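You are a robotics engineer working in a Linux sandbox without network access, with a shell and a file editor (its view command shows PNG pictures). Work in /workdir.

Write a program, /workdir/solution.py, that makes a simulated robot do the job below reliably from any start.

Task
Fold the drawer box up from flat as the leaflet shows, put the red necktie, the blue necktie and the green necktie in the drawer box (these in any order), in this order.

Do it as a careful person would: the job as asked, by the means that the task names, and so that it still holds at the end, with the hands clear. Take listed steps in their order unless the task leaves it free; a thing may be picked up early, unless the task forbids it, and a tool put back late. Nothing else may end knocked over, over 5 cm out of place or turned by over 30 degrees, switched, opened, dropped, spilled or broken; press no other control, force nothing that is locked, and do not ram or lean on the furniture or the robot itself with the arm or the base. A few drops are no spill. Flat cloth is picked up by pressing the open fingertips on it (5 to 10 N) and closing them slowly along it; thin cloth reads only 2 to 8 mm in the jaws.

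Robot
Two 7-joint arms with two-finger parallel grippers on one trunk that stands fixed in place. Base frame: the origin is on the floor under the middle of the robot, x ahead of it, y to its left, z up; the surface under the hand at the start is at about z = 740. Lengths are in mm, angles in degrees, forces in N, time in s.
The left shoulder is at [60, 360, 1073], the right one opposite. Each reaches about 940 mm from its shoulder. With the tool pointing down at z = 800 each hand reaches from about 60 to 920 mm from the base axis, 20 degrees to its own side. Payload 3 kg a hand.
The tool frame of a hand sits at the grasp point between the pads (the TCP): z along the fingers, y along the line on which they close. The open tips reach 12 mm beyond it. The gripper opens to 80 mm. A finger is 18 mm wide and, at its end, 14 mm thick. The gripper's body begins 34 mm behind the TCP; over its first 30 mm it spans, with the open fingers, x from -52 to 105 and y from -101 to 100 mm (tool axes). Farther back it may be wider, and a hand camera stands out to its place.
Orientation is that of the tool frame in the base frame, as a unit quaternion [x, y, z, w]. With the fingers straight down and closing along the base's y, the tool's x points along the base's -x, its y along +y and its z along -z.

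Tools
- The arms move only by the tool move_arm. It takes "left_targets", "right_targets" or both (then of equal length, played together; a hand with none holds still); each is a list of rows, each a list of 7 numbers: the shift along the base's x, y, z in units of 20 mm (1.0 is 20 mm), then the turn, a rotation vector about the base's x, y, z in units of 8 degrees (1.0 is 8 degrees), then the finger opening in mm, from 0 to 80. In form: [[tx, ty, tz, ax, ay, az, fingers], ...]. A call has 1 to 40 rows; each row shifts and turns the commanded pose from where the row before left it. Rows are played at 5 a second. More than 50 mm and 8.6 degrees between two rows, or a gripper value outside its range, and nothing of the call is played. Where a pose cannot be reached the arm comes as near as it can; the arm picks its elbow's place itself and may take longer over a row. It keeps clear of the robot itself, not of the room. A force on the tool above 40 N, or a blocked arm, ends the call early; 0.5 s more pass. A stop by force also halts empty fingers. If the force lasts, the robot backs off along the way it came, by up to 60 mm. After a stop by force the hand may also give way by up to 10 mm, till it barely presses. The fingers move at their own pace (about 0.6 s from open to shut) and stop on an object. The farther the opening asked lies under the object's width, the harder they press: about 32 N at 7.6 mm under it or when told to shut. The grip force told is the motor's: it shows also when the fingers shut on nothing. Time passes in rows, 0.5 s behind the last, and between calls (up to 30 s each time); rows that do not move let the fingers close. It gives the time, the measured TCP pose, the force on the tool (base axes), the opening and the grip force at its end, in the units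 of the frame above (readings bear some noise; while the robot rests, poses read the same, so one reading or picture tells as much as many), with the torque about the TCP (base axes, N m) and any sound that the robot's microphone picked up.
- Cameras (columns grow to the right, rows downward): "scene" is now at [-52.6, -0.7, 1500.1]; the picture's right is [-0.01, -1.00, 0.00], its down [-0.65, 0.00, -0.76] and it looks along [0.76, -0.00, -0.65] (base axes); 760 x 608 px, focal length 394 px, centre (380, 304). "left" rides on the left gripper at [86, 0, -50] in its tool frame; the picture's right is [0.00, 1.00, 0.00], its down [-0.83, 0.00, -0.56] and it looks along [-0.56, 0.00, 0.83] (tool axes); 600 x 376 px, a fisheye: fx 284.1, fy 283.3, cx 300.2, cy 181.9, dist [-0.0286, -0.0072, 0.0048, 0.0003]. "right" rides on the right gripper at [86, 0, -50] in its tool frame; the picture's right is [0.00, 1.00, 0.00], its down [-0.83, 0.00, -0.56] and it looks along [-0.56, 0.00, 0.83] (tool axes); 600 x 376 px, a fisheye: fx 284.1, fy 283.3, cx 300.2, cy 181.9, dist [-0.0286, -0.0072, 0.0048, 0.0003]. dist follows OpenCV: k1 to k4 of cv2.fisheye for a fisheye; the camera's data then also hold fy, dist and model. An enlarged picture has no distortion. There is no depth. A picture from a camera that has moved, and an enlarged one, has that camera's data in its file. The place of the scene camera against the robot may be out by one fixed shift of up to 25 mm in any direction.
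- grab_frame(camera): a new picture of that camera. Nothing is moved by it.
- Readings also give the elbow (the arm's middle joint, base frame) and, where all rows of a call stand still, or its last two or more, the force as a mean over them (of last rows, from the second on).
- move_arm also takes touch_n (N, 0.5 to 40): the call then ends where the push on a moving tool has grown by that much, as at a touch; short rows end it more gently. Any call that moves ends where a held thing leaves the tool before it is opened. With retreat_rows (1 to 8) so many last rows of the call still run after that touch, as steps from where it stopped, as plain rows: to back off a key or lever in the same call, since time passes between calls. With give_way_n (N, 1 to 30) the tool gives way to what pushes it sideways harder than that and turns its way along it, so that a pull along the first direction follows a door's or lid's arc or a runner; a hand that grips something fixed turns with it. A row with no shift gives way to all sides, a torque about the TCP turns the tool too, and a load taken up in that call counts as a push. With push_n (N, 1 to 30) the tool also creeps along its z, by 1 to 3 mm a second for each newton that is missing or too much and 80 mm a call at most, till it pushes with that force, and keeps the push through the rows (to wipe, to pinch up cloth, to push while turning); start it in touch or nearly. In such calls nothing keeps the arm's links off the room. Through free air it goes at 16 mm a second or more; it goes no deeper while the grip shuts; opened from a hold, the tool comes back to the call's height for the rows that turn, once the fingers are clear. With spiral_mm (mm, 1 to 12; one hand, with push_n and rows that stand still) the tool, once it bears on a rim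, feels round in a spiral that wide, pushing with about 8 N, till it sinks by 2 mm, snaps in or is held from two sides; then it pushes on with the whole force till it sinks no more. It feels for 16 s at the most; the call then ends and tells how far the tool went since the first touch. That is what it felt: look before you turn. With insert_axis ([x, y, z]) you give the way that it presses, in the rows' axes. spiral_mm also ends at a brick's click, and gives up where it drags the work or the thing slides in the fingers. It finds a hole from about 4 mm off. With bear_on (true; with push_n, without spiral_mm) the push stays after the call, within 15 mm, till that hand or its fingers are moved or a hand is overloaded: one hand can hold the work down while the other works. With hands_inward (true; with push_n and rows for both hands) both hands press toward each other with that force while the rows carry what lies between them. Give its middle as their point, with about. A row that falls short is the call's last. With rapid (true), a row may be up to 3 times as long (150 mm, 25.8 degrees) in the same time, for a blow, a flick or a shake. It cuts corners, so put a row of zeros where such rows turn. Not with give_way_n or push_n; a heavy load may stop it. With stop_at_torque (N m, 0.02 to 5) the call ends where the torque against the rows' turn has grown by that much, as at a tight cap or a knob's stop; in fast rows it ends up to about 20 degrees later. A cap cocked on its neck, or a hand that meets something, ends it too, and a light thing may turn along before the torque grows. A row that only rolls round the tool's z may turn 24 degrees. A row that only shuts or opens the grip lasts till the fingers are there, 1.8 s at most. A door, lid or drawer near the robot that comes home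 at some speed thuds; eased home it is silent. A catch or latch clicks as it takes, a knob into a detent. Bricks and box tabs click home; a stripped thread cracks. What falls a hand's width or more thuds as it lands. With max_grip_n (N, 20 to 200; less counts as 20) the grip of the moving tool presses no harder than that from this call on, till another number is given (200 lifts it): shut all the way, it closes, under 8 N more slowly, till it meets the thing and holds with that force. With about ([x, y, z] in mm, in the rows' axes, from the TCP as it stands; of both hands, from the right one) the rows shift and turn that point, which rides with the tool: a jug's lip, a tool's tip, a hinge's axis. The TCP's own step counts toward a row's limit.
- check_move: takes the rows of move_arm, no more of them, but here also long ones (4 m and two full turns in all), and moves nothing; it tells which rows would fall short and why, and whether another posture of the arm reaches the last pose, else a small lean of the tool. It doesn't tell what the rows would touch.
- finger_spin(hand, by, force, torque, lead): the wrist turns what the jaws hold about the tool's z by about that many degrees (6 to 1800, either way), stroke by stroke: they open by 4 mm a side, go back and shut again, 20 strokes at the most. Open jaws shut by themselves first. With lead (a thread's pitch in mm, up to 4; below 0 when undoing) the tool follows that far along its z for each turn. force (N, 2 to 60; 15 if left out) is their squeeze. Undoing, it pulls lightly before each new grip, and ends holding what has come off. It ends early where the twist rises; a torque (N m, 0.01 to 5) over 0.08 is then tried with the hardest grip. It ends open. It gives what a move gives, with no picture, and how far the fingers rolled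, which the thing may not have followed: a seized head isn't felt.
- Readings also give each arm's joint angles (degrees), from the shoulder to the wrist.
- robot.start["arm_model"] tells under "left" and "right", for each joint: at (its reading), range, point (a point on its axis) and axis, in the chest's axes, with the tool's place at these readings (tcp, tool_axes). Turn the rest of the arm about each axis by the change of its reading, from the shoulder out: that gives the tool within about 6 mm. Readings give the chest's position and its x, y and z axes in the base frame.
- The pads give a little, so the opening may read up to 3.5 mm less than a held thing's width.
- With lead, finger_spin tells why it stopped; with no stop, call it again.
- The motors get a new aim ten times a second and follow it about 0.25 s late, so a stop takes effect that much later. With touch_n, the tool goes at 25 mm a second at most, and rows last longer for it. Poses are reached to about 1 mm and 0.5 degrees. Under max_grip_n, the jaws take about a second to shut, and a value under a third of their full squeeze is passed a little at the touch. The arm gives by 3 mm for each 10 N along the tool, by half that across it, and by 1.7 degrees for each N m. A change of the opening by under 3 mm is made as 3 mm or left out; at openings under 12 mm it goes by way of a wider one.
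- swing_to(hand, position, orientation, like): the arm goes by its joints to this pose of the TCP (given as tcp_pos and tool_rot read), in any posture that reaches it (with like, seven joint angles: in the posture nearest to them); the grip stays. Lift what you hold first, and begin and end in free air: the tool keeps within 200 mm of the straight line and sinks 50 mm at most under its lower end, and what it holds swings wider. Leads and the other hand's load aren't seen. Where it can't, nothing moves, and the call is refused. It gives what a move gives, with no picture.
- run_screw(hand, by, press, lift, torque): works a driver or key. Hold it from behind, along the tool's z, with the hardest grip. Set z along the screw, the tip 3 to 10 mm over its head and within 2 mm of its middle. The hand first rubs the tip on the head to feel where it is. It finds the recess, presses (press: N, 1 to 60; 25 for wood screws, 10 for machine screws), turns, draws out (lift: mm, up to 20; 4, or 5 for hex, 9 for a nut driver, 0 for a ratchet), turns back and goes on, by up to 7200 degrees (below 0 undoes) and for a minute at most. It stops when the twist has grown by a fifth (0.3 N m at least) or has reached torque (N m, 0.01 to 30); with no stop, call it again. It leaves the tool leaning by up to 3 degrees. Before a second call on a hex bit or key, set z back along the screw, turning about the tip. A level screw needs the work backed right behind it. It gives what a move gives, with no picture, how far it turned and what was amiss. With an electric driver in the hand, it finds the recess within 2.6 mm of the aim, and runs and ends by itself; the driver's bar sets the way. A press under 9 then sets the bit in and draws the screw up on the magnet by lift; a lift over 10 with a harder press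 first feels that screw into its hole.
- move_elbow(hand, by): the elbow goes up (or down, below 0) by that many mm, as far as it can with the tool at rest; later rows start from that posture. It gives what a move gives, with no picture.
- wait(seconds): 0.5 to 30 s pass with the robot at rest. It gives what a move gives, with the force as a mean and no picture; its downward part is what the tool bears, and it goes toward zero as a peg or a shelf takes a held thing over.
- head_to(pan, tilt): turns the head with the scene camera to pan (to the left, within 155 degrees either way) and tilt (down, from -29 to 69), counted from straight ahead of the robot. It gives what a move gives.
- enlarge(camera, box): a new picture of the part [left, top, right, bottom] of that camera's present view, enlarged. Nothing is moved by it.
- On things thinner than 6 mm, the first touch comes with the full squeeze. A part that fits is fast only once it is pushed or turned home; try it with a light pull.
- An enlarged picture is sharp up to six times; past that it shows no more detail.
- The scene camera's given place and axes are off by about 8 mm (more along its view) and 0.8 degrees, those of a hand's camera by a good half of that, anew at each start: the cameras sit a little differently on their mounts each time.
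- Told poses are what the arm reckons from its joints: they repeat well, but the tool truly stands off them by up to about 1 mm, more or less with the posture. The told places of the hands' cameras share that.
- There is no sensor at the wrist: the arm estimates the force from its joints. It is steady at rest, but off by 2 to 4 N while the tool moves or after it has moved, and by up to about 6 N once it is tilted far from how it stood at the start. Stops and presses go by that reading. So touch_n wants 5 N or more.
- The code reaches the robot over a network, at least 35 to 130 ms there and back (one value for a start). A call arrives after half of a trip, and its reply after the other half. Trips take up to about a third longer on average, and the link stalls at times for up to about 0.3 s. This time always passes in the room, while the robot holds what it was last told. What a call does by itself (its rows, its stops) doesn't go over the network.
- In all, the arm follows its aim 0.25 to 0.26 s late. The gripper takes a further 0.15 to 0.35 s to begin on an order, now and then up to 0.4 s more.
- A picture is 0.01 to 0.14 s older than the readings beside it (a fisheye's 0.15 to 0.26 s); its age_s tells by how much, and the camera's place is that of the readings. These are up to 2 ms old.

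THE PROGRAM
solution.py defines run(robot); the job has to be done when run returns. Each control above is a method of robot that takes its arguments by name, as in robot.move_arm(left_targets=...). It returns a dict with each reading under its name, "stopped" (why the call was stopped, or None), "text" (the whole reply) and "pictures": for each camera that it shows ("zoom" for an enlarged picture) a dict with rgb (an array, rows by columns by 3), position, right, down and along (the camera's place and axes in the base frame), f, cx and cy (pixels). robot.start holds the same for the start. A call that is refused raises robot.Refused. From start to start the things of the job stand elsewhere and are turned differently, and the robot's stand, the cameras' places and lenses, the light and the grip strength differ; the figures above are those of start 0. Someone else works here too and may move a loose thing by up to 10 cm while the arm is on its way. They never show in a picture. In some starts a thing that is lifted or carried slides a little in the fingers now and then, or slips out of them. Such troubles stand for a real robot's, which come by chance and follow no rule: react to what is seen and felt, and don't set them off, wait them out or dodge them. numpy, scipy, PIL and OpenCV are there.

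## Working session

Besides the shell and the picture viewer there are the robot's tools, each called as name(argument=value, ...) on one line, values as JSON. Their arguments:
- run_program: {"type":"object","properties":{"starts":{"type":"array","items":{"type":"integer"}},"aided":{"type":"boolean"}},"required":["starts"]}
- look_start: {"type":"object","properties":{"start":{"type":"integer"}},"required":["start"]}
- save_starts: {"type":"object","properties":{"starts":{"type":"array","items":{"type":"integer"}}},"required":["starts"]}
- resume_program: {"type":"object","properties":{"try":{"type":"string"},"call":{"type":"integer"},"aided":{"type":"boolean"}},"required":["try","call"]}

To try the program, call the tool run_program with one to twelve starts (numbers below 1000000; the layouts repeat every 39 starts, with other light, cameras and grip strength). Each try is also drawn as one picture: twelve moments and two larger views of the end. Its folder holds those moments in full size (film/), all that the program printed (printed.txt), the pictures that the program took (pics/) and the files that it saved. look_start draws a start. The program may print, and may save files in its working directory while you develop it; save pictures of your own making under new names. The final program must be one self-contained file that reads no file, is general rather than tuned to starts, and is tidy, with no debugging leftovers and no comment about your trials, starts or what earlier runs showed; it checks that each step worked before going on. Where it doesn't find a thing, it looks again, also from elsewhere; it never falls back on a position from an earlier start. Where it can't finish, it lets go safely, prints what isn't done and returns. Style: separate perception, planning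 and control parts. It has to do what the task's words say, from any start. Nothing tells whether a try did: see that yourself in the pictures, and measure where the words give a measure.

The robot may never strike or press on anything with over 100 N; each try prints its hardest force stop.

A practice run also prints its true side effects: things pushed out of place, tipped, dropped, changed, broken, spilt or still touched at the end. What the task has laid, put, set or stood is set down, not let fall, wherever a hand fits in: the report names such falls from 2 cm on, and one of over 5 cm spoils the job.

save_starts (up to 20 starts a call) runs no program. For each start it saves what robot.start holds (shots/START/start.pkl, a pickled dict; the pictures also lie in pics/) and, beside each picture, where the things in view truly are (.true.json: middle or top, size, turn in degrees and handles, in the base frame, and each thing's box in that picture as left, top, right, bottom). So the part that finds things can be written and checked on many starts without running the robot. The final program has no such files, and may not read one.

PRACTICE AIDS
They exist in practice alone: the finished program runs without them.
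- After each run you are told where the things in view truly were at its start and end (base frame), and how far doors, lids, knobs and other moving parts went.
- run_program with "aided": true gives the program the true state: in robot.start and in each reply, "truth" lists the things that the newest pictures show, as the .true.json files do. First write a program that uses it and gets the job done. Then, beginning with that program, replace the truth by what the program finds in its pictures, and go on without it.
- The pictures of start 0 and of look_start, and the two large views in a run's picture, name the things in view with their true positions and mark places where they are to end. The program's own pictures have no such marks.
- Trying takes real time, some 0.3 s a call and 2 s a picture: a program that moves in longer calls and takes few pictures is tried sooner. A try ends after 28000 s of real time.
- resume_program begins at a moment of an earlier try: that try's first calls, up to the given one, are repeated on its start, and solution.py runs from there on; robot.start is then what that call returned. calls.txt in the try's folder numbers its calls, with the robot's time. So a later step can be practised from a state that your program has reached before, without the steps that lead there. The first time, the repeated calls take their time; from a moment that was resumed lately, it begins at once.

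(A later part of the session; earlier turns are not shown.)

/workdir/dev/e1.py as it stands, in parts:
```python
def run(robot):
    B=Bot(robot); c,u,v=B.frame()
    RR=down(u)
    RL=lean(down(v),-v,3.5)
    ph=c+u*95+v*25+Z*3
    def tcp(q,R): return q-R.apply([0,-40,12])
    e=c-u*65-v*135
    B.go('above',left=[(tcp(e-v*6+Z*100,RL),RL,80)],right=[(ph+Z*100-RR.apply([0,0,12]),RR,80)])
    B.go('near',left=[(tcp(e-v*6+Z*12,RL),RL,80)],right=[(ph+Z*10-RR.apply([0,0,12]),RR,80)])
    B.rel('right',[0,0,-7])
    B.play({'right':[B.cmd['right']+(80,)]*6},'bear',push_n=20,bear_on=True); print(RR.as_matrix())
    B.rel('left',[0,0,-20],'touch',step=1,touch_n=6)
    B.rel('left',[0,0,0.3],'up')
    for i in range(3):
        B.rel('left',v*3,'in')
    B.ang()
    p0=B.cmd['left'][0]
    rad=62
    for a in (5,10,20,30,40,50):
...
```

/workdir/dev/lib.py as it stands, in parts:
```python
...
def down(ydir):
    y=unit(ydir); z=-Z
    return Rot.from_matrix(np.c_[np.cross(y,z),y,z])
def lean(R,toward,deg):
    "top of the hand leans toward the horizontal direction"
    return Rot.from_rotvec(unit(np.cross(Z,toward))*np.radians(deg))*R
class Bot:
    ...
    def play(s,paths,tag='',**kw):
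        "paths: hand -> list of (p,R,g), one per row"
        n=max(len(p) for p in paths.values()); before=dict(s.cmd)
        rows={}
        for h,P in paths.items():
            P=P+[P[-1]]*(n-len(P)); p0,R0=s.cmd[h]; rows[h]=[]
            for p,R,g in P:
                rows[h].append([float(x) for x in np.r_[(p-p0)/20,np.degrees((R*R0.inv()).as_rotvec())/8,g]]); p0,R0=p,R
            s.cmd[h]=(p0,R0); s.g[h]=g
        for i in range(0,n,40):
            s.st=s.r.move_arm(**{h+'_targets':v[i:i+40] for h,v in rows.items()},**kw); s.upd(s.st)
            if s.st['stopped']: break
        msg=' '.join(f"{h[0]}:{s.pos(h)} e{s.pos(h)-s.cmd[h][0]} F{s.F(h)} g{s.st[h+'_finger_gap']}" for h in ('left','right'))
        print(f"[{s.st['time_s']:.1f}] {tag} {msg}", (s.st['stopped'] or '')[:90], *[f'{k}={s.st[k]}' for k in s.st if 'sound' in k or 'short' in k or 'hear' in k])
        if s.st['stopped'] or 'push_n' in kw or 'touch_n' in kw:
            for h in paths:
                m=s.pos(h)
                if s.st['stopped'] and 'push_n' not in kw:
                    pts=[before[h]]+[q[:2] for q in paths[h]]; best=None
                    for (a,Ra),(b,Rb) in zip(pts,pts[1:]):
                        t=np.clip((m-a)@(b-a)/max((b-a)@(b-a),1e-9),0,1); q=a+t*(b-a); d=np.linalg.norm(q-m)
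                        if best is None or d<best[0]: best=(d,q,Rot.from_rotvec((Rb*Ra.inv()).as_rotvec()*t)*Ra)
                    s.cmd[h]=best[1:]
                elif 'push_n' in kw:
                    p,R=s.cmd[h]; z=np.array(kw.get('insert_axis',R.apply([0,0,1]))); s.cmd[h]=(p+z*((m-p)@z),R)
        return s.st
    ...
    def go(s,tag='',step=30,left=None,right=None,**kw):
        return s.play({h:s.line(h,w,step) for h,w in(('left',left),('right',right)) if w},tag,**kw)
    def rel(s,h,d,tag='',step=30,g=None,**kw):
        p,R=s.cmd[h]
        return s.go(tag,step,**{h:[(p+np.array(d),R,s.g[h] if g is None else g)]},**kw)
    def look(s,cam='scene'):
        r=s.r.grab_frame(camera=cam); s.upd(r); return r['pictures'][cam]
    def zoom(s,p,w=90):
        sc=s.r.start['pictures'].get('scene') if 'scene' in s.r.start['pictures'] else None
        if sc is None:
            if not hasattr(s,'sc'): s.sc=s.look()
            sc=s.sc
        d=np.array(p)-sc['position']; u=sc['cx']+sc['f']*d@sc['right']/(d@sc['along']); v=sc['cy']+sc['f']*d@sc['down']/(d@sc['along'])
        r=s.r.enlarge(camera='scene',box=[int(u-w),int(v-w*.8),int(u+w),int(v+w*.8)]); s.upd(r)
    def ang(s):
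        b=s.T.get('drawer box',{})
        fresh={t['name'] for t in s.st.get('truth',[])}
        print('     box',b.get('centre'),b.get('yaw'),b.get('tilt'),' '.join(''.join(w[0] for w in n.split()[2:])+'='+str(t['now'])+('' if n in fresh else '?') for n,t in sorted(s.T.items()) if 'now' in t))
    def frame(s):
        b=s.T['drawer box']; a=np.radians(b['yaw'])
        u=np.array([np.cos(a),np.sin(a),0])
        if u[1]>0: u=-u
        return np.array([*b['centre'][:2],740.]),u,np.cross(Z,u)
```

run_program(starts=[37], aided=true)

```text
start 37: the program ran to its end; ended at 20 s after 13 calls; force stops 0; side effects: tie box right side is still touched; tie box right roll is still touched; tie box right inner is still touched; picture: runs/008_start37/film.png
truly, at the start (base frame, mm): drawer box middle [597.0, 146.0, 741.0], turned -87.0 degrees; necktie middle [628.0, -219.0, 776.0], turned -173.0 degrees; drawer box inside top [601.0, 146.0, 743.0], turned -87.0 degrees; necktie middle [537.0, -230.0, 776.0], turned -103.0 degrees; necktie middle [446.0, -240.0, 776.0], turned -33.0 degrees; necktie board middle [537.0, -230.0, 744.0], turned 97.0 degrees; drawer box leaflet middle [876.0, 241.0, 873.0], turned -77.0 degrees; drawer box left back ear middle [691.0, 308.0, 741.0], turned to 0.0 degrees (shut 90.0, open 0.0); drawer box back wall middle [700.0, 151.0, 741.0], turned to 0.0 degrees (shut 90.0, open 0.0); drawer box left outer wall middle [589.0, 306.0, 741.0], turned to 0.0 degrees (shut 90.0, open 0.0); drawer box left wall top middle [587.0, 340.0, 741.0], turned to 0.0 degrees (shut 90.0, open 0.0); drawer box right inner wall middle [608.0, -83.0, 741.0], turned to 0.0 degrees (shut 90.0, open 0.0); drawer box right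 front ear middle [503.0, -16.0, 741.0], turned to 0.0 degrees (shut 90.0, open 0.0); drawer box left inner wall middle [586.0, 375.0, 741.0], turned to 0.0 degrees (shut 90.0, open 0.0); drawer box right wall top middle [606.0, -49.0, 741.0], turned to 0.0 degrees (shut 90.0, open 0.0); drawer box left front ear middle [487.0, 298.0, 741.0], turned to 0.0 degrees (shut 90.0, open 0.0)
truly, at the end (base frame, mm): drawer box middle [598.0, 146.0, 742.0], turned -87.0 degrees; necktie middle [628.0, -219.0, 776.0], turned -173.0 degrees; drawer box inside top [602.0, 146.0, 743.0], turned -87.0 degrees; necktie middle [537.0, -230.0, 776.0], turned -103.0 degrees; necktie middle [446.0, -240.0, 776.0], turned -33.0 degrees; drawer box right wall top middle [607.0, -49.0, 741.0], turned to -0.0 degrees (shut 90.0, open 0.0); drawer box right outer wall middle [605.0, -14.0, 741.0], turned to -0.0 degrees (shut 90.0, open 0.0); drawer box right inner wall middle [609.0, -83.0, 741.0], turned to 0.0 degrees (shut 90.0, open 0.0); drawer box front wall middle [495.0, 142.0, 742.0], turned to 0.7 degrees (shut 90.0, open 0.0); drawer box right front ear middle [504.0, -16.0, 742.0], turned to 1.1 degrees (shut 90.0, open 0.0); drawer box left front ear middle [490.0, 299.0, 742.0], turned to -0.1 degrees (shut 90.0, open 0.0); drawer box right back ear middle [707.0, -6.0, 742.0], turned to 1.1 degrees (shut 90.0, open 0.0); drawer box left outer wall middle [591.0, 306.0, 742.0], turned to 0.1 degrees (shut 90.0, open 0.0); drawer box left wall top middle [590.0, 341.0, 742.0], turned to -0.1 degrees (shut 90.0, open 0.0); small folded red t-shirt middle [520.0, 258.0, 611.0], turned -89.0 degrees; drawer box left inner wall middle [588.0, 375.0, 742.0], turned to -0.1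 degrees (shut 90.0, open 0.0)
truly, parts that move: drawer box left back ear turns from 90 (shut) to 0 (open) degrees: 0 at the start, 0 to 0 on the way, 0 at the end; drawer box back wall turns from 90 (shut) to 0 (open) degrees: 0 at the start, 0 to 0 on the way, 0 at the end; drawer box left outer wall turns from 90 (shut) to 0 (open) degrees: 0 at the start, 0 to 0.1 on the way, 0.1 at the end; drawer box left wall top turns from 90 (shut) to 0 (open) degrees: 0 at the start, -0.1 to 0 on the way, -0.1 at the end; drawer box right inner wall turns from 90 (shut) to 0 (open) degrees: 0 at the start, 0 to 0 on the way, 0 at the end; drawer box right front ear turns from 90 (shut) to 0 (open) degrees: 0 at the start, 0 to 1.3 on the way, 1.1 at the end; drawer box left inner wall turns from 90 (shut) to 0 (open) degrees: 0 at the start, -0.1 to 0 on the way, -0.1 at the end; drawer box right wall top turns from 90 (shut) to 0 (open) degrees: 0 at the start, 0 to 0 on the way, -0 at the end
[5.2] above l:[491.1 206.2 854.2] e[-0.8  0.6 -0.2] F[-1.2 -0.5 -0.8] g79.9 r:[578.  -34.9 894.1] e[-48.9 -87.3  39.1] F[-2.  -2.   0.4] g79.9 
[7.1] near l:[491.5 206.1 766.3] e[-0.4  0.5 -0.1] F[-0.2 -0.2 -2.1] g79.9 r:[577.8 -33.4 804.1] e[-49.1 -85.8  39.1] F[-0.1 -0.4 -0.4] g79.9 
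[7.8]  l:[491.5 206.2 766.4] e[-0.4  0.6 -0. ] F[-0.2 -0.1 -2.1] g79.9 r:[577.4 -33.4 797.3] e[-49.5 -85.8  39.3] F[ 0.2 -1.8 -0.8] g79.9 
[9.6] bear l:[491.5 206.2 766.3] e[-0.4  0.6 -0.1] F[-0.2 -0.2 -2.1] g79.9 r:[577.5 -33.7 760.4] e[-49.4 -86.1   2.4] F[-1.  -1.   1.1] g79.9 
[[ 1.   0.1  0. ]
 [ 0.1 -1.  -0. ]
 [-0.   0.  -1. ]]
[12.8] touch l:[491.2 206.1 755.9] e[-0.7  0.5  9.5] F[-1.3 -0.7  0.2] g79.9 r:[577.3 -33.4 754.7] e[-49.6 -85.8  -5.7] F[-7.  -4.7 19.2] g79.9 stopped in row 13 (left hand): the force on the tool changed by as much as was asked; the 
[13.6] up l:[491.1 206.1 755.8] e[-0.8  0.5 -0.4] F[-1.3 -0.9  0.2] g79.9 r:[577.3 -33.4 754.7] e[-49.6 -85.8  -5.7] F[-7.3 -4.8 19.2] g79.9 
[14.3] in l:[493.6 205.7 756.2] e[-1.3 -0.   0. ] F[-1.4 -0.9 -1.1] g79.9 r:[577.3 -33.4 754.7] e[-49.6 -85.8  -5.7] F[-7.6 -4.9 19.2] g79.9 
[15.1] in l:[497.3 206.3 755.7] e[-0.6  0.4 -0.5] F[-0.1 -0.7 -0.6] g79.9 r:[577.3 -33.4 754.7] e[-49.6 -85.8  -5.7] F[-7.1 -5.  19.2] g79.9 
[15.8] in l:[499.8 207.2 755.9] e[-1.1  1.1 -0.3] F[-1.7 -0.8 -1.2] g79.9 r:[577.8 -33.2 754.7] e[-49.1 -85.6  -5.7] F[-6.5 -3.6 19.5] g79.9 
     box [598.0, 146.0, 742.0] -87.0 0 bw=0.0? fw=0.0 lbe=0.0? lfe=0.0 liw=0.0? low=0.0 lwt=-0.0 rbe=0.0 rfe=0.0 riw=0.0 row=-0.0 rwt=-0.0
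[17.0] arc5 l:[500.4 207.3 761. ] e[-0.8  1.2 -0.6] F[-1.4  0.2 -3. ] g79.9 r:[578.1 -33.1 754.8] e[-48.8 -85.5  -5.6] F[-5.7 -3.8 19.3] g79.9 
     box [598.0, 146.0, 745.0] -87.0 1 bw=0.0? fw=0.5 lbe=0.0? lfe=0.0 liw=0.0? low=-0.0 lwt=-0.0 rbe=1.3 rfe=1.3 riw=0.0 row=1.4 rwt=-0.0
[18.2] arc10 l:[501.8 206.8 767.3] e[-0.1  0.7  0.3] F[-0.7 -0.4 -1.5] g79.9 r:[578.2 -33.  754.8] e[-48.7 -85.4  -5.6] F[-4.9 -3.3 19. ] g79.9 
     box [598.0, 146.0, 742.0] -87.0 0 bw=0.0? fw=0.7 lbe=0.0? lfe=-0.1 liw=0.0? low=0.1 lwt=-0.1 rbe=1.1 rfe=1.1 riw=0.0 row=-0.0 rwt=-0.0
[19.9] arc20 l:[504.2 206.6 776.5] e[-0.5  0.4 -0.9] F[-1.1 -0.9 -2.2] g79.9 r:[578.3 -33.  754.8] e[-48.6 -85.4  -5.6] F[-5.2 -3.4 19.4] g79.9 
     box [598.0, 146.0, 742.0] -87.0 0 bw=0.0? fw=0.7 lbe=0.0? lfe=-0.1 liw=-0.1 low=0.1 lwt=-0.1 rbe=1.1 rfe=1.1 riw=0.0 row=-0.0 rwt=-0.0
```

```bash
cd /workdir; cat $(ls -d runs/* | tail -1)/printed.txt | cut -c1-200 | head -42
```

```text
[5.2] above l:[491.1 206.2 854.2] e[-0.8  0.6 -0.2] F[-1.2 -0.5 -0.8] g79.9 r:[578.  -34.9 894.1] e[-48.9 -87.3  39.1] F[-2.  -2.   0.4] g79.9 
[7.1] near l:[491.5 206.1 766.3] e[-0.4  0.5 -0.1] F[-0.2 -0.2 -2.1] g79.9 r:[577.8 -33.4 804.1] e[-49.1 -85.8  39.1] F[-0.1 -0.4 -0.4] g79.9 
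[7.8]  l:[491.5 206.2 766.4] e[-0.4  0.6 -0. ] F[-0.2 -0.1 -2.1] g79.9 r:[577.4 -33.4 797.3] e[-49.5 -85.8  39.3] F[ 0.2 -1.8 -0.8] g79.9 
[9.6] bear l:[491.5 206.2 766.3] e[-0.4  0.6 -0.1] F[-0.2 -0.2 -2.1] g79.9 r:[577.5 -33.7 760.4] e[-49.4 -86.1   2.4] F[-1.  -1.   1.1] g79.9 
[[ 1.   0.1  0. ]
 [ 0.1 -1.  -0. ]
 [-0.   0.  -1. ]]
[12.8] touch l:[491.2 206.1 755.9] e[-0.7  0.5  9.5] F[-1.3 -0.7  0.2] g79.9 r:[577.3 -33.4 754.7] e[-49.6 -85.8  -5.7] F[-7.  -4.7 19.2] g79.9 stopped in row 13 (left hand): the force on the tool cha
[13.6] up l:[491.1 206.1 755.8] e[-0.8  0.5 -0.4] F[-1.3 -0.9  0.2] g79.9 r:[577.3 -33.4 754.7] e[-49.6 -85.8  -5.7] F[-7.3 -4.8 19.2] g79.9 
[14.3] in l:[493.6 205.7 756.2] e[-1.3 -0.   0. ] F[-1.4 -0.9 -1.1] g79.9 r:[577.3 -33.4 754.7] e[-49.6 -85.8  -5.7] F[-7.6 -4.9 19.2] g79.9 
[15.1] in l:[497.3 206.3 755.7] e[-0.6  0.4 -0.5] F[-0.1 -0.7 -0.6] g79.9 r:[577.3 -33.4 754.7] e[-49.6 -85.8  -5.7] F[-7.1 -5.  19.2] g79.9 
[15.8] in l:[499.8 207.2 755.9] e[-1.1  1.1 -0.3] F[-1.7 -0.8 -1.2] g79.9 r:[577.8 -33.2 754.7] e[-49.1 -85.6  -5.7] F[-6.5 -3.6 19.5] g79.9 
     box [598.0, 146.0, 742.0] -87.0 0 bw=0.0? fw=0.0 lbe=0.0? lfe=0.0 liw=0.0? low=0.0 lwt=-0.0 rbe=0.0 rfe=0.0 riw=0.0 row=-0.0 rwt=-0.0
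[17.0] arc5 l:[500.4 207.3 761. ] e[-0.8  1.2 -0.6] F[-1.4  0.2 -3. ] g79.9 r:[578.1 -33.1 754.8] e[-48.8 -85.5  -5.6] F[-5.7 -3.8 19.3] g79.9 
     box [598.0, 146.0, 745.0] -87.0 1 bw=0.0? fw=0.5 lbe=0.0? lfe=0.0 liw=0.0? low=-0.0 lwt=-0.0 rbe=1.3 rfe=1.3 riw=0.0 row=1.4 rwt=-0.0
[18.2] arc10 l:[501.8 206.8 767.3] e[-0.1  0.7  0.3] F[-0.7 -0.4 -1.5] g79.9 r:[578.2 -33.  754.8] e[-48.7 -85.4  -5.6] F[-4.9 -3.3 19. ] g79.9 
     box [598.0, 146.0, 742.0] -87.0 0 bw=0.0? fw=0.7 lbe=0.0? lfe=-0.1 liw=0.0? low=0.1 lwt=-0.1 rbe=1.1 rfe=1.1 riw=0.0 row=-0.0 rwt=-0.0
[19.9] arc20 l:[504.2 206.6 776.5] e[-0.5  0.4 -0.9] F[-1.1 -0.9 -2.2] g79.9 r:[578.3 -33.  754.8] e[-48.6 -85.4  -5.6] F[-5.2 -3.4 19.4] g79.9 
     box [598.0, 146.0, 742.0] -87.0 0 bw=0.0? fw=0.7 lbe=0.0? lfe=-0.1 liw=-0.1 low=0.1 lwt=-0.1 rbe=1.1 rfe=1.1 riw=0.0 row=-0.0 rwt=-0.0
```

```bash
cd /workdir; cat > dev/e2.py <<'E'
def run(robot):
    B=Bot(robot)
    X=np.array([1.,0,0]);Y=np.array([0,1.,0])
    P=np.array([560,80,900.])
    def row(h,p,R):
        p0,R0=B.cmd[h]; return [float(x) for x in np.r_[(p-p0)/20,np.degrees((R*R0.inv()).as_rotvec())/8,80]]
    first=True
    for ln,RL in (('L camleft',down(X)),('L camfront',down(Y))):
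        for rn,RR in (('R camright',down(-X)),('R camfront',down(Y)),('R camright lean30',Rot.from_rotvec([np.radians(30),0,0])*down(-X)),('R camfront lean30',Rot.from_rotvec([np.radians(30),0,0])*down(Y))):
            B.go('',left=[(P,RL,80)],right=[(P-Y*330,RR,80)])
            r=robot.check_move(right_targets=[[0,0.5,0,0,0,0,80]]*30)
            print(ln,rn,r['text'][:600])
            if first: print(r.keys()); first=False
            B.rel('right',Y*260)
            print(B.st['text'].split('head pan')[1])
            B.rel('right',-Y*260)
E
cat dev/lib.py dev/e2.py > solution.py
```

```text
(no output)
```

run_program(starts=[37], aided=true)

```text
start 37: the program ran to its end; ended at 64 s after 32 calls; force stops 4, the hardest at 65 N; side effects: none; picture: runs/009_start37/film.png
truly, at the start (base frame, mm): drawer box middle [597.0, 146.0, 741.0], turned -87.0 degrees; necktie middle [628.0, -219.0, 776.0], turned -173.0 degrees; drawer box inside top [601.0, 146.0, 743.0], turned -87.0 degrees; necktie middle [537.0, -230.0, 776.0], turned -103.0 degrees; necktie middle [446.0, -240.0, 776.0], turned -33.0 degrees; necktie board middle [537.0, -230.0, 744.0], turned 97.0 degrees; drawer box leaflet middle [876.0, 241.0, 873.0], turned -77.0 degrees; drawer box left back ear middle [691.0, 308.0, 741.0], turned to 0.0 degrees (shut 90.0, open 0.0); drawer box back wall middle [700.0, 151.0, 741.0], turned to 0.0 degrees (shut 90.0, open 0.0); drawer box left outer wall middle [589.0, 306.0, 741.0], turned to 0.0 degrees (shut 90.0, open 0.0); drawer box left wall top middle [587.0, 340.0, 741.0], turned to 0.0 degrees (shut 90.0, open 0.0); drawer box right inner wall middle [608.0, -83.0, 741.0], turned to 0.0 degrees (shut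 90.0, open 0.0); drawer box right front ear middle [503.0, -16.0, 741.0], turned to 0.0 degrees (shut 90.0, open 0.0); drawer box left inner wall middle [586.0, 375.0, 741.0], turned to 0.0 degrees (shut 90.0, open 0.0); drawer box right wall top middle [606.0, -49.0, 741.0], turned to 0.0 degrees (shut 90.0, open 0.0); drawer box left front ear middle [487.0, 298.0, 741.0], turned to 0.0 degrees (shut 90.0, open 0.0)
truly, at the end (base frame, mm): drawer box middle [597.0, 146.0, 741.0], turned -87.0 degrees; necktie middle [628.0, -219.0, 776.0], turned -173.0 degrees; drawer box inside top [601.0, 146.0, 743.0], turned -87.0 degrees; necktie middle [537.0, -230.0, 776.0], turned -103.0 degrees; necktie middle [446.0, -240.0, 776.0], turned -33.0 degrees; necktie board middle [537.0, -230.0, 744.0], turned 97.0 degrees; drawer box front wall middle [494.0, 141.0, 741.0], turned to 0.0 degrees (shut 90.0, open 0.0); drawer box back wall middle [700.0, 151.0, 741.0], turned to 0.0 degrees (shut 90.0, open 0.0); drawer box right outer wall middle [604.0, -14.0, 741.0], turned to 0.0 degrees (shut 90.0, open 0.0); drawer box left outer wall middle [589.0, 306.0, 741.0], turned to 0.0 degrees (shut 90.0, open 0.0); drawer box right front ear middle [503.0, -16.0, 741.0], turned to 0.0 degrees (shut 90.0, open 0.0); drawer box left front ear middle [487.0, 298.0, 741.0], turned to 0.0 degrees (shut 90.0, open 0.0); drawer box right wall top middle [606.0, -49.0, 741.0], turned to 0.0 degrees (shut 90.0, open 0.0); drawer box right inner wall middle [608.0, -83.0, 741.0], turned to 0.0 degrees (shut 90.0, open 0.0); drawer box right back ear middle [706.0, -6.0, 741.0], turned to 0.0 degrees (shut 90.0, open 0.0); drawer box left wall top middle [587.0, 340.0, 741.0], turned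 to 0.0 degrees (shut 90.0, open 0.0)
truly, parts that move: drawer box left back ear turns from 90 (shut) to 0 (open) degrees: 0 at the start, 0 to 0 on the way, 0 at the end; drawer box back wall turns from 90 (shut) to 0 (open) degrees: 0 at the start, 0 to 0 on the way, 0 at the end; drawer box left outer wall turns from 90 (shut) to 0 (open) degrees: 0 at the start, 0 to 0 on the way, 0 at the end; drawer box left wall top turns from 90 (shut) to 0 (open) degrees: 0 at the start, 0 to 0 on the way, 0 at the end; drawer box right inner wall turns from 90 (shut) to 0 (open) degrees: 0 at the start, 0 to 0 on the way, 0 at the end; drawer box right front ear turns from 90 (shut) to 0 (open) degrees: 0 at the start, 0 to 0 on the way, 0 at the end; drawer box left inner wall turns from 90 (shut) to 0 (open) degrees: 0 at the start, 0 to 0 on the way, 0 at the end; drawer box right wall top turns from 90 (shut) to 0 (open) degrees: 0 at the start, 0 to 0 on the way, 0 at the end
e measured one
[40.8]  l:[569.1 120.6 893.3] e[ 9.1 40.6 -6.7] F[-0.4  0.2 -0.7] g79.9 r:[ 570.3 -288.2  893. ] e[10.3 -0.2 -7. ] F[ 0.9 -0.2 -1.4] g79.9 
[43.8]  l:[569.3 120.4 893.3] e[ 9.3 40.4 -6.7] F[-0.1  0.4 -0.1] g79.9 r:[ 571.1 -250.2  892.4] e[11.1 -0.2 -7.6] F[ 0.5 -1.1  0.9] g79.9 
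L camfront R camfront right hand would fall short: row 30 (row 30: the arm would meet the other arm; short by 9.0 mm and 0.0 degrees; no clear posture reaches the last pose from here; it does with the tool turned by [11.0, 10.0, 1.0] degrees about the base axes)
[45.9]  l:[569.4 120.9 893.5] e[ 9.4 40.9 -6.5] F[-1.2 -0.1  1.7] g79.9 r:[571.2 -77.6 893.1] e[ 11.2 -87.6  -6.9] F[-0.4 -1.5  1.2] g79.9 stopped in row 8 (right hand): the force on the tool passed its limit at 40 N (the reading
, tilt: [-6.5, 49.6]
stops so far: 3, the hardest at 65 N
stopped in row 8 (right hand): the force on the tool passed its limit at 40 N (the readings are from after the stop) (hand on the other arm); the commanded pose is now the measured one
[48.2]  l:[569.3 120.8 893.3] e[ 9.3 40.8 -6.7] F[-1.9  0.5 -1.4] g79.9 r:[ 570.7 -337.7  892.9] e[10.7 -0.1 -7.1] F[-1.4 -2.2  0.8] g79.9 
[51.2]  l:[569.2 121.  893.3] e[ 9.2 41.  -6.7] F[-0.4 -1.3 -1.3] g79.9 r:[ 571.3 -250.   893.1] e[11.3  0.  -6.9] F[ 1.5 -1.7  1.4] g79.9 
L camfront R camright lean30 every row is in reach
[53.6]  l:[570.2 124.6 893.2] e[10.2 44.6 -6.8] F[-1.1  8.6 -0.6] g79.9 r:[572.3   6.5 893.2] e[12.3 -3.5 -6.8] F[-1.8 -8.8  0.1] g79.9 
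, tilt: [-6.5, 49.6]
stops so far: 3, the hardest at 65 N
[55.9]  l:[569.3 121.2 893.3] e[ 9.3 41.2 -6.7] F[-0.8 -0.5 -3. ] g79.9 r:[ 571.1 -249.6  893.2] e[11.1  0.4 -6.8] F[-0.6 -0.1 -2.2] g79.9 
[58.9]  l:[569.1 121.  893.5] e[ 9.1 41.  -6.5] F[ 0.9  0.7 -3.4] g79.9 r:[ 571.2 -250.1  892.9] e[11.2 -0.1 -7.1] F[ 0.2 -1.7  0.4] g79.9 
L camfront R camfront lean30 every row is in reach
[61.5]  l:[575.  140.6 893.3] e[15.  60.6 -6.7] F[-0.8  1.8 -2.7] g79.9 r:[578.4  -7.7 895.1] e[ 18.4 -17.7  -4.9] F[-1.8 -2.1 -0.2] g79.9 stopped in row 9 (left hand): the force on the tool passed its limit at 46 N (the readings
, tilt: [-6.5, 49.6]
stops so far: 4, the hardest at 65 N
stopped in row 9 (left hand): the force on the tool passed its limit at 46 N (the readings are from after the stop) (hand on the other arm); the commanded pose is now the measured one
[63.8]  l:[574.4 140.1 892.3] e[14.4 60.1 -7.7] F[-0.9 -0.3 -2.1] g79.9 r:[ 579.1 -270.8  894.5] e[19.1 -3.1 -5.5] F[-0.6 -0.7 -0.9] g79.9
```

```bash
cd /workdir; cat $(ls -d runs/* | tail -1)/printed.txt | cut -c1-700 | head -82
```

```text
[3.0]  l:[559.6  80.1 900.9] e[-0.4  0.1  0.9] F[-1.3 -0.5  1. ] g79.9 r:[ 559.4 -250.1  899.9] e[-0.6 -0.1 -0.1] F[-1.9 -0.2 -0.1] g79.9 
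L camleft R camright right hand would fall short: row 24, 25, 26, 27, 28, 29, 30 (row 24: the arm would meet the other arm; short by 10.0 mm and 0.0 degrees; no clear posture reaches the last pose from here; it does with the tool turned by [21.0, 21.0, 0.0] degrees about the base axes)
dict_keys(['stopped', 'text', 'right hand would fall short', 'truth', 'pictures'])
[6.6]  l:[560.5  82.7 900.1] e[0.5 2.7 0.1] F[ 0.   5.2 -2.1] g79.9 r:[560.4 -20.6 898.9] e[  0.4 -30.6  -1.1] F[ 0.3 -8.2  0.2] g79.9 
, tilt: [-6.5, 49.6]
[8.9]  l:[560.1  80.6 900.5] e[0.1 0.6 0.5] F[ 0.5 -0.2 -2.9] g79.9 r:[ 559.  -279.1  899.8] e[ -1.  -29.1  -0.2] F[-1.7 -2.5 -0.3] g79.9 
[11.9]  l:[560.1  80.5 900.6] e[0.1 0.5 0.6] F[-1.5 -0.5 -2.2] g79.9 r:[ 559.3 -279.2  899.5] e[ -0.7 -29.2  -0.5] F[ 0.1 -1.2 -1.4] g79.9 
L camleft R camfront right hand would fall short: row 26, 27, 28, 29, 30 (row 26: the arm would meet the other arm; short by 10.0 mm and 0.0 degrees; no clear posture reaches the last pose from here; it does with the tool turned by [15.0, 0.0, 0.0] degrees about the base axes)
[14.9]  l:[565.5 100.6 897.3] e[ 5.5 20.6 -2.7] F[-0.7  0.7 -1.3] g79.9 r:[564.2 -47.7 894.9] e[  4.2 -57.7  -5.1] F[-0.1 -0.8 -1.2] g79.9 stopped in row 9 (left hand): the force on the tool passed its limit at 60 N (the readings
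, tilt: [-6.5, 49.6]
stops so far: 1, the hardest at 60 N
stopped in row 9 (left hand): the force on the tool passed its limit at 60 N (the readings are from after the stop) (hand on the other arm); the commanded pose is now the measured one
[17.2]  l:[564.9  99.1 897.9] e[ 4.9 19.1 -2.1] F[ 0.4 -0.4 -2.6] g79.9 r:[ 564.5 -309.3  895.8] e[ 4.5 -1.6 -4.2] F[ 1.1 -0.3 -0.2] g79.9 
[20.2]  l:[564.9  99.2 897.9] e[ 4.9 19.2 -2.1] F[-0.6  1.7 -1.7] g79.9 r:[ 563.7 -251.3  895.5] e[ 3.7 -1.3 -4.5] F[ 1.1 -0.2  0. ] g79.9 
L camleft R camright lean30 every row is in reach
[22.6]  l:[564.9  99.1 897.8] e[ 4.9 19.1 -2.2] F[-1.6  1.7  0. ] g79.9 r:[564.5   8.5 895.5] e[ 4.5 -1.5 -4.5] F[ 0.6 -0.1  0.2] g79.9 
, tilt: [-6.5, 49.6]
stops so far: 1, the hardest at 60 N
[25.1]  l:[564.9  98.8 898. ] e[ 4.9 18.8 -2. ] F[-0.8  0.7 -1.4] g79.9 r:[ 563.8 -252.4  895.3] e[ 3.8 -2.4 -4.7] F[-1.8 -1.   0.4] g79.9 
[28.0]  l:[564.9  99.1 897.8] e[ 4.9 19.1 -2.2] F[ 1.1  1.  -1. ] g79.9 r:[ 564.2 -251.6  896. ] e[ 4.2 -1.6 -4. ] F[ 0.2 -3.  -2.5] g79.9 
L camleft R camfront lean30 every row is in reach
[30.4]  l:[567.2 105.7 898.4] e[ 7.2 25.7 -1.6] F[-0.8 18.5  1. ] g79.9 r:[566.7   1.5 895.8] e[ 6.7 -8.5 -4.2] F[ -1.1 -17.   -1.8] g79.9 
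, tilt: [-6.5, 49.6]
stops so far: 1, the hardest at 60 N
[32.8]  l:[564.9  99.2 897.9] e[ 4.9 19.2 -2.1] F[-1.5  0.4 -1. ] g79.9 r:[ 564.  -251.7  895.8] e[ 4.  -1.7 -4.2] F[ 0.9 -2.2  0.1] g79.9 
[35.7]  l:[564.9  99.6 897.8] e[ 4.9 19.6 -2.2] F[1.  0.5 0.8] g79.9 r:[ 564.  -251.3  895.3] e[ 4.  -1.3 -4.7] F[-1.6 -2.9 -2.1] g79.9 
L camfront R camright right hand would fall short: row 26, 27, 28, 29, 30 (row 26: the arm would meet the other arm; short by 4.0 mm and 0.0 degrees; no clear posture reaches the last pose from here; it does with the tool turned by [15.0, 0.0, 0.0] degrees about the base axes)
[38.5]  l:[568.8 120.2 893.5] e[ 8.8 40.2 -6.5] F[-2.   0.8 -0.4] g79.9 r:[570.5 -28.  891.9] e[ 10.5 -38.   -8.1] F[ 0.1 -1.3 -2.2] g79.9 stopped in row 9 (right hand): the force on the tool passed its limit at 65 N (the reading
, tilt: [-6.5, 49.6]
stops so far: 2, the hardest at 65 N
stopped in row 9 (right hand): the force on the tool passed its limit at 65 N (the readings are from after the stop) (hand on the other arm); the commanded pose is now the measured one
[40.8]  l:[569.1 120.6 893.3] e[ 9.1 40.6 -6.7] F[-0.4  0.2 -0.7] g79.9 r:[ 570.3 -288.2  893. ] e[10.3 -0.2 -7. ] F[ 0.9 -0.2 -1.4] g79.9 
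[43.8]  l:[569.3 120.4 893.3] e[ 9.3 40.4 -6.7] F[-0.1  0.4 -0.1] g79.9 r:[ 571.1 -250.2  892.4] e[11.1 -0.2 -7.6] F[ 0.5 -1.1  0.9] g79.9 
L camfront R camfront right hand would fall short: row 30 (row 30: the arm would meet the other arm; short by 9.0 mm and 0.0 degrees; no clear posture reaches the last pose from here; it does with the tool turned by [11.0, 10.0, 1.0] degrees about the base axes)
[45.9]  l:[569.4 120.9 893.5] e[ 9.4 40.9 -6.5] F[-1.2 -0.1  1.7] g79.9 r:[571.2 -77.6 893.1] e[ 11.2 -87.6  -6.9] F[-0.4 -1.5  1.2] g79.9 stopped in row 8 (right hand): the force on the tool passed its limit at 40 N (the reading
, tilt: [-6.5, 49.6]
stops so far: 3, the hardest at 65 N
stopped in row 8 (right hand): the force on the tool passed its limit at 40 N (the readings are from after the stop) (hand on the other arm); the commanded pose is now the measured one
[48.2]  l:[569.3 120.8 893.3] e[ 9.3 40.8 -6.7] F[-1.9  0.5 -1.4] g79.9 r:[ 570.7 -337.7  892.9] e[10.7 -0.1 -7.1] F[-1.4 -2.2  0.8] g79.9 
[51.2]  l:[569.2 121.  893.3] e[ 9.2 41.  -6.7] F[-0.4 -1.3 -1.3] g79.9 r:[ 571.3 -250.   893.1] e[11.3  0.  -6.9] F[ 1.5 -1.7  1.4] g79.9 
L camfront R camright lean30 every row is in reach
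[53.6]  l:[570.2 124.6 893.2] e[10.2 44.6 -6.8] F[-1.1  8.6 -0.6] g79.9 r:[572.3   6.5 893.2] e[12.3 -3.5 -6.8] F[-1.8 -8.8  0.1] g79.9 
, tilt: [-6.5, 49.6]
stops so far: 3, the hardest at 65 N
[55.9]  l:[569.3 121.2 893.3] e[ 9.3 41.2 -6.7] F[-0.8 -0.5 -3. ] g79.9 r:[ 571.1 -249.6  893.2] e[11.1  0.4 -6.8] F[-0.6 -0.1 -2.2] g79.9 
[58.9]  l:[569.1 121.  893.5] e[ 9.1 41.  -6.5] F[ 0.9  0.7 -3.4] g79.9 r:[ 571.2 -250.1  892.9] e[11.2 -0.1 -7.1] F[ 0.2 -1.7  0.4] g79.9 
L camfront R camfront lean30 every row is in reach
[61.5]  l:[575.  140.6 893.3] e[15.  60.6 -6.7] F[-0.8  1.8 -2.7] g79.9 r:[578.4  -7.7 895.1] e[ 18.4 -17.7  -4.9] F[-1.8 -2.1 -0.2] g79.9 stopped in row 9 (left hand): the force on the tool passed its limit at 46 N (the readings
, tilt: [-6.5, 49.6]
stops so far: 4, the hardest at 65 N
stopped in row 9 (left hand): the force on the tool passed its limit at 46 N (the readings are from after the stop) (hand on the other arm); the commanded pose is now the measured one
[63.8]  l:[574.4 140.1 892.3] e[14.4 60.1 -7.7] F[-0.9 -0.3 -2.1] g79.9 r:[ 579.1 -270.8  894.5] e[19.1 -3.1 -5.5] F[-0.6 -0.7 -0.9] g79.9 
```

```bash
cd /workdir; python3 - <<'E'
s=open('dev/e1.py').read()
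s=s.replace("RR=down(u)","RR=down(-v)").replace("ph=c+u*95+v*25+Z*3","ph=c+u*55+v*30+Z*3").replace("RR,80)","RR,50)").replace("+(80,)]*6","+(50,)]*6").replace("u*65","u*55").replace("; print(RR.as_matrix())","")
s=s.replace("v*3,","v*2.8,")
open('dev/e1.py','w').write(s)
s=open('dev/lib.py').read()
s=s.replace("""        if s.st['stopped'] or 'push_n'""","""        tail=s.st['text'].split('head pan, tilt')[1].split('\\n')[1:]
        if tail and not s.st['stopped']: print('     >>',' | '.join(tail)[:300])
        if s.st['stopped'] or 'push_n'""")
open('dev/lib.py','w').write(s)
E
cat dev/lib.py dev/e1.py > solution.py
```

```text
(no output)
```

run_program(starts=[37], aided=true)

```text
start 37: the program ran to its end; ended at 18 s after 13 calls; force stops 0; side effects: tie box is still touched; picture: runs/010_start37/film.png
truly, at the start (base frame, mm): drawer box middle [597.0, 146.0, 741.0], turned -87.0 degrees; necktie middle [628.0, -219.0, 776.0], turned -173.0 degrees; drawer box inside top [601.0, 146.0, 743.0], turned -87.0 degrees; necktie middle [537.0, -230.0, 776.0], turned -103.0 degrees; necktie middle [446.0, -240.0, 776.0], turned -33.0 degrees; necktie board middle [537.0, -230.0, 744.0], turned 97.0 degrees; drawer box leaflet middle [876.0, 241.0, 873.0], turned -77.0 degrees; drawer box left back ear middle [691.0, 308.0, 741.0], turned to 0.0 degrees (shut 90.0, open 0.0); drawer box back wall middle [700.0, 151.0, 741.0], turned to 0.0 degrees (shut 90.0, open 0.0); drawer box left outer wall middle [589.0, 306.0, 741.0], turned to 0.0 degrees (shut 90.0, open 0.0); drawer box left wall top middle [587.0, 340.0, 741.0], turned to 0.0 degrees (shut 90.0, open 0.0); drawer box right inner wall middle [608.0, -83.0, 741.0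], turned to 0.0 degrees (shut 90.0, open 0.0); drawer box right front ear middle [503.0, -16.0, 741.0], turned to 0.0 degrees (shut 90.0, open 0.0); drawer box left inner wall middle [586.0, 375.0, 741.0], turned to 0.0 degrees (shut 90.0, open 0.0); drawer box right wall top middle [606.0, -49.0, 741.0], turned to 0.0 degrees (shut 90.0, open 0.0); drawer box left front ear middle [487.0, 298.0, 741.0], turned to 0.0 degrees (shut 90.0, open 0.0)
truly, at the end (base frame, mm): drawer box middle [598.0, 146.0, 741.0], turned -87.0 degrees; necktie middle [628.0, -219.0, 776.0], turned -173.0 degrees; drawer box inside top [602.0, 147.0, 743.0], turned -87.0 degrees; necktie middle [537.0, -230.0, 776.0], turned -103.0 degrees; necktie middle [446.0, -240.0, 776.0], turned -33.0 degrees; drawer box front wall middle [495.0, 141.0, 742.0], turned to 1.2 degrees (shut 90.0, open 0.0); drawer box back wall middle [701.0, 151.0, 742.0], turned to 0.0 degrees (shut 90.0, open 0.0); drawer box left front ear middle [488.0, 299.0, 742.0], turned to 0.0 degrees (shut 90.0, open 0.0); drawer box right outer wall middle [605.0, -13.0, 742.0], turned to 0.0 degrees (shut 90.0, open 0.0); drawer box right back ear middle [707.0, -6.0, 742.0], turned to 0.0 degrees (shut 90.0, open 0.0); drawer box left outer wall middle [590.0, 306.0, 742.0], turned to 0.0 degrees (shut 90.0, open 0.0); drawer box right wall top middle [607.0, -48.0, 742.0], turned to -0.0 degrees (shut 90.0, open 0.0); drawer box right front ear middle [503.0, -16.0, 742.0], turned to 0.0 degrees (shut 90.0, open 0.0); drawer box left wall top middle [588.0, 341.0, 742.0], turned to -0.0 degrees (shut 90.0, open 0.0); small folded red t-shirt middle [520.0, 258.0, 611.0], turned -89.0 degrees; drawer box right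 inner wall middle [609.0, -83.0, 742.0], turned to -0.0 degrees (shut 90.0, open 0.0)
truly, parts that move: drawer box left back ear turns from 90 (shut) to 0 (open) degrees: 0 at the start, 0 to 0 on the way, 0 at the end; drawer box back wall turns from 90 (shut) to 0 (open) degrees: 0 at the start, 0 to 0 on the way, 0 at the end; drawer box left outer wall turns from 90 (shut) to 0 (open) degrees: 0 at the start, 0 to 0 on the way, 0 at the end; drawer box left wall top turns from 90 (shut) to 0 (open) degrees: 0 at the start, 0 to 0 on the way, -0 at the end; drawer box right inner wall turns from 90 (shut) to 0 (open) degrees: 0 at the start, 0 to 0 on the way, -0 at the end; drawer box right front ear turns from 90 (shut) to 0 (open) degrees: 0 at the start, 0 to 0 on the way, 0 at the end; drawer box left inner wall turns from 90 (shut) to 0 (open) degrees: 0 at the start, 0 to 0 on the way, 0 at the end; drawer box right wall top turns from 90 (shut) to 0 (open) degrees: 0 at the start, 0 to 0 on the way, -0 at the end
[3.6] above l:[492.6 195.2 854. ] e[ 0.1 -0.4 -0.4] F[-0.3  0.5 -2.2] g79.9 r:[629.5  93.  855.3] e[-0.3  0.4  0.3] F[ 0.3 -1.6 -0.7] g50.0 
[4.8] near l:[492.7 194.5 765.9] e[ 0.2 -1.1 -0.5] F[-1.8  0.2 -0.8] g79.9 r:[628.8  93.4 765.9] e[-1.   0.8  0.9] F[-1.9 -1.8  0.2] g50.0 
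[5.5]  l:[492.7 195.  766. ] e[ 0.2 -0.6 -0.4] F[-1.9  1.2 -1. ] g79.9 r:[629.1  93.  758.7] e[-0.7  0.4  0.7] F[ 0.2 -1.5 -0.6] g50.0 
[7.3] bear l:[492.4 194.9 766.4] e[-0.1 -0.7 -0. ] F[-2.   1.5 -0.9] g79.9 r:[630.3  93.5 754.9] e[ 0.5  0.9 -3.1] F[-7.8 -6.2 21.4] g50.0 
[10.5] touch l:[492.3 194.8 755.7] e[-0.2 -0.8  9.3] F[ 0.9 -0.9 -1.5] g79.9 r:[630.4  93.6 754.9] e[0.6 1.  0. ] F[-7.1 -5.4 19.5] g50.0 stopped in row 13 (left hand): the force on the tool changed by as much as was asked; the 
[11.2] up l:[492.3 194.8 755.8] e[-0.2 -0.8 -0.2] F[ 0.7 -0.9 -1.4] g79.9 r:[630.4  93.6 754.9] e[0.6 1.  0. ] F[-7.  -5.5 19.5] g50.0 
[12.0] in l:[494.9 194.5 755.9] e[-0.4 -1.2 -0.1] F[-1.  -0.5 -0.3] g79.9 r:[630.4  93.6 754.9] e[0.6 1.  0. ] F[-6.7 -5.4 19.8] g50.0 
[12.7] in l:[498.2 195.5 756. ] e[ 0.2 -0.4  0. ] F[-2.9 -0.4 -0.8] g79.9 r:[630.4  93.6 754.9] e[0.6 1.  0. ] F[-7.1 -5.6 19.7] g50.0 
[13.5] in l:[500.2 195.  756. ] e[-0.6 -1.   0. ] F[-2.   0.9 -1.4] g79.9 r:[630.5  93.6 754.9] e[0.7 1.  0. ] F[-6.1 -5.8 19.7] g50.0 
     box [597.0, 146.0, 741.0] -87.0 0 bw=0.0 fw=-0.0 lbe=0.0? lfe=0.0 liw=0.0? low=0.0 lwt=-0.0 rbe=0.0 rfe=0.0 riw=-0.0? row=0.0 rwt=-0.0
[14.6] arc5 l:[501.3 195.7 760.8] e[ 0.2 -0.3 -0.6] F[-1.3  0.1 -4.2] g79.9 r:[630.5  93.7 754.9] e[0.7 1.1 0. ] F[-5.9 -5.6 19.7] g50.0 
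     box [598.0, 146.0, 741.0] -87.0 0 bw=0.0 fw=1.2 lbe=0.0? lfe=0.0 liw=0.0? low=0.0 lwt=-0.0 rbe=0.0 rfe=0.0 riw=-0.0 row=0.0 rwt=-0.0
[15.8] arc10 l:[501.6 195.1 766.4] e[-0.2 -1.  -0.4] F[-1.   0.3 -2.2] g79.9 r:[630.5  93.7 754.9] e[0.7 1.1 0. ] F[-5.7 -5.6 19.4] g50.0 
     box [598.0, 146.0, 741.0] -87.0 0 bw=0.0 fw=1.2 lbe=0.0? lfe=0.0 liw=0.0? low=0.0 lwt=-0.0 rbe=0.0 rfe=0.0 riw=-0.0 row=0.0 rwt=-0.0
[17.6] arc20 l:[504.7 195.8 776.6] e[ 0.1 -0.4 -0.6] F[-0.2 -0.5 -2.9] g79.9 r:[630.6  93.7 754.9] e[0.8 1.1 0. ] F[-5.  -5.  18.6] g50.0 
     box [598.0, 146.0, 741.0] -87.0 0 bw=0.0 fw=1.2 lbe=0.0? lfe=0.0 liw=0.0? low=0.0 lwt=-0.0 rbe=0.0 rfe=0.0 riw=-0.0 row=0.0 rwt=-0.0
```

```bash
cd /workdir; cat $(ls -d runs/* | tail -1)/printed.txt | cut -c1-200 | head -32
```

```text
[3.6] above l:[492.6 195.2 854. ] e[ 0.1 -0.4 -0.4] F[-0.3  0.5 -2.2] g79.9 r:[629.5  93.  855.3] e[-0.3  0.4  0.3] F[ 0.3 -1.6 -0.7] g50.0 
[4.8] near l:[492.7 194.5 765.9] e[ 0.2 -1.1 -0.5] F[-1.8  0.2 -0.8] g79.9 r:[628.8  93.4 765.9] e[-1.   0.8  0.9] F[-1.9 -1.8  0.2] g50.0 
[5.5]  l:[492.7 195.  766. ] e[ 0.2 -0.6 -0.4] F[-1.9  1.2 -1. ] g79.9 r:[629.1  93.  758.7] e[-0.7  0.4  0.7] F[ 0.2 -1.5 -0.6] g50.0 
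[7.3] bear l:[492.4 194.9 766.4] e[-0.1 -0.7 -0. ] F[-2.   1.5 -0.9] g79.9 r:[630.3  93.5 754.9] e[ 0.5  0.9 -3.1] F[-7.8 -6.2 21.4] g50.0 
[10.5] touch l:[492.3 194.8 755.7] e[-0.2 -0.8  9.3] F[ 0.9 -0.9 -1.5] g79.9 r:[630.4  93.6 754.9] e[0.6 1.  0. ] F[-7.1 -5.4 19.5] g50.0 stopped in row 13 (left hand): the force on the tool changed b
[11.2] up l:[492.3 194.8 755.8] e[-0.2 -0.8 -0.2] F[ 0.7 -0.9 -1.4] g79.9 r:[630.4  93.6 754.9] e[0.6 1.  0. ] F[-7.  -5.5 19.5] g50.0 
[12.0] in l:[494.9 194.5 755.9] e[-0.4 -1.2 -0.1] F[-1.  -0.5 -0.3] g79.9 r:[630.4  93.6 754.9] e[0.6 1.  0. ] F[-6.7 -5.4 19.8] g50.0 
[12.7] in l:[498.2 195.5 756. ] e[ 0.2 -0.4  0. ] F[-2.9 -0.4 -0.8] g79.9 r:[630.4  93.6 754.9] e[0.6 1.  0. ] F[-7.1 -5.6 19.7] g50.0 
[13.5] in l:[500.2 195.  756. ] e[-0.6 -1.   0. ] F[-2.   0.9 -1.4] g79.9 r:[630.5  93.6 754.9] e[0.7 1.  0. ] F[-6.1 -5.8 19.7] g50.0 
     box [597.0, 146.0, 741.0] -87.0 0 bw=0.0 fw=-0.0 lbe=0.0? lfe=0.0 liw=0.0? low=0.0 lwt=-0.0 rbe=0.0 rfe=0.0 riw=-0.0? row=0.0 rwt=-0.0
[14.6] arc5 l:[501.3 195.7 760.8] e[ 0.2 -0.3 -0.6] F[-1.3  0.1 -4.2] g79.9 r:[630.5  93.7 754.9] e[0.7 1.1 0. ] F[-5.9 -5.6 19.7] g50.0 
     box [598.0, 146.0, 741.0] -87.0 0 bw=0.0 fw=1.2 lbe=0.0? lfe=0.0 liw=0.0? low=0.0 lwt=-0.0 rbe=0.0 rfe=0.0 riw=-0.0 row=0.0 rwt=-0.0
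[15.8] arc10 l:[501.6 195.1 766.4] e[-0.2 -1.  -0.4] F[-1.   0.3 -2.2] g79.9 r:[630.5  93.7 754.9] e[0.7 1.1 0. ] F[-5.7 -5.6 19.4] g50.0 
     box [598.0, 146.0, 741.0] -87.0 0 bw=0.0 fw=1.2 lbe=0.0? lfe=0.0 liw=0.0? low=0.0 lwt=-0.0 rbe=0.0 rfe=0.0 riw=-0.0 row=0.0 rwt=-0.0
[17.6] arc20 l:[504.7 195.8 776.6] e[ 0.1 -0.4 -0.6] F[-0.2 -0.5 -2.9] g79.9 r:[630.6  93.7 754.9] e[0.8 1.1 0. ] F[-5.  -5.  18.6] g50.0 
     box [598.0, 146.0, 741.0] -87.0 0 bw=0.0 fw=1.2 lbe=0.0? lfe=0.0 liw=0.0? low=0.0 lwt=-0.0 rbe=0.0 rfe=0.0 riw=-0.0 row=0.0 rwt=-0.0
```

```bash
cd /workdir; cat > dev/e1.py <<'E'
def run(robot):
    B=Bot(robot); B.look(); c,u,v=B.frame(); c=np.array([597,146,740.])
    RL=lean(down(v),-v,3.5)
    def tcp(q,R): return q-R.apply([0,-40,12])
    p0=B.cmd['left'][0].copy()
    for i in range(6):
        B.rel('left',v*2,'in'); B.ang()
    for i in range(5):
        B.rel('left',v*0.7+Z*2,'up'); B.ang()
    fw=B.T['drawer box front wall']['now']
    if fw<4: 
        B.zoom(c-v*135,60); return
    p1=B.cmd['left'][0].copy()-Z*10; rad=63
    for a in (20,30,40,50):
        t=np.radians(a)
        B.go(f'arc{a}',step=2,left=[(p1+v*rad*(1-np.cos(t))+Z*rad*np.sin(t),RL,80)]); B.ang()
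    B.zoom(c-v*135,60)
E
cat dev/lib.py dev/e1.py > solution.py; cat runs/010_start37/calls.txt
```

```text
1 3.6 s move_arm
2 4.8 s move_arm
3 5.5 s move_arm
4 7.3 s move_arm
5 10.5 s move_arm
6 11.2 s move_arm
7 12.0 s move_arm
8 12.7 s move_arm
9 13.5 s move_arm
10 14.6 s move_arm
11 15.8 s move_arm
12 17.6 s move_arm
13 17.7 s enlarge
```

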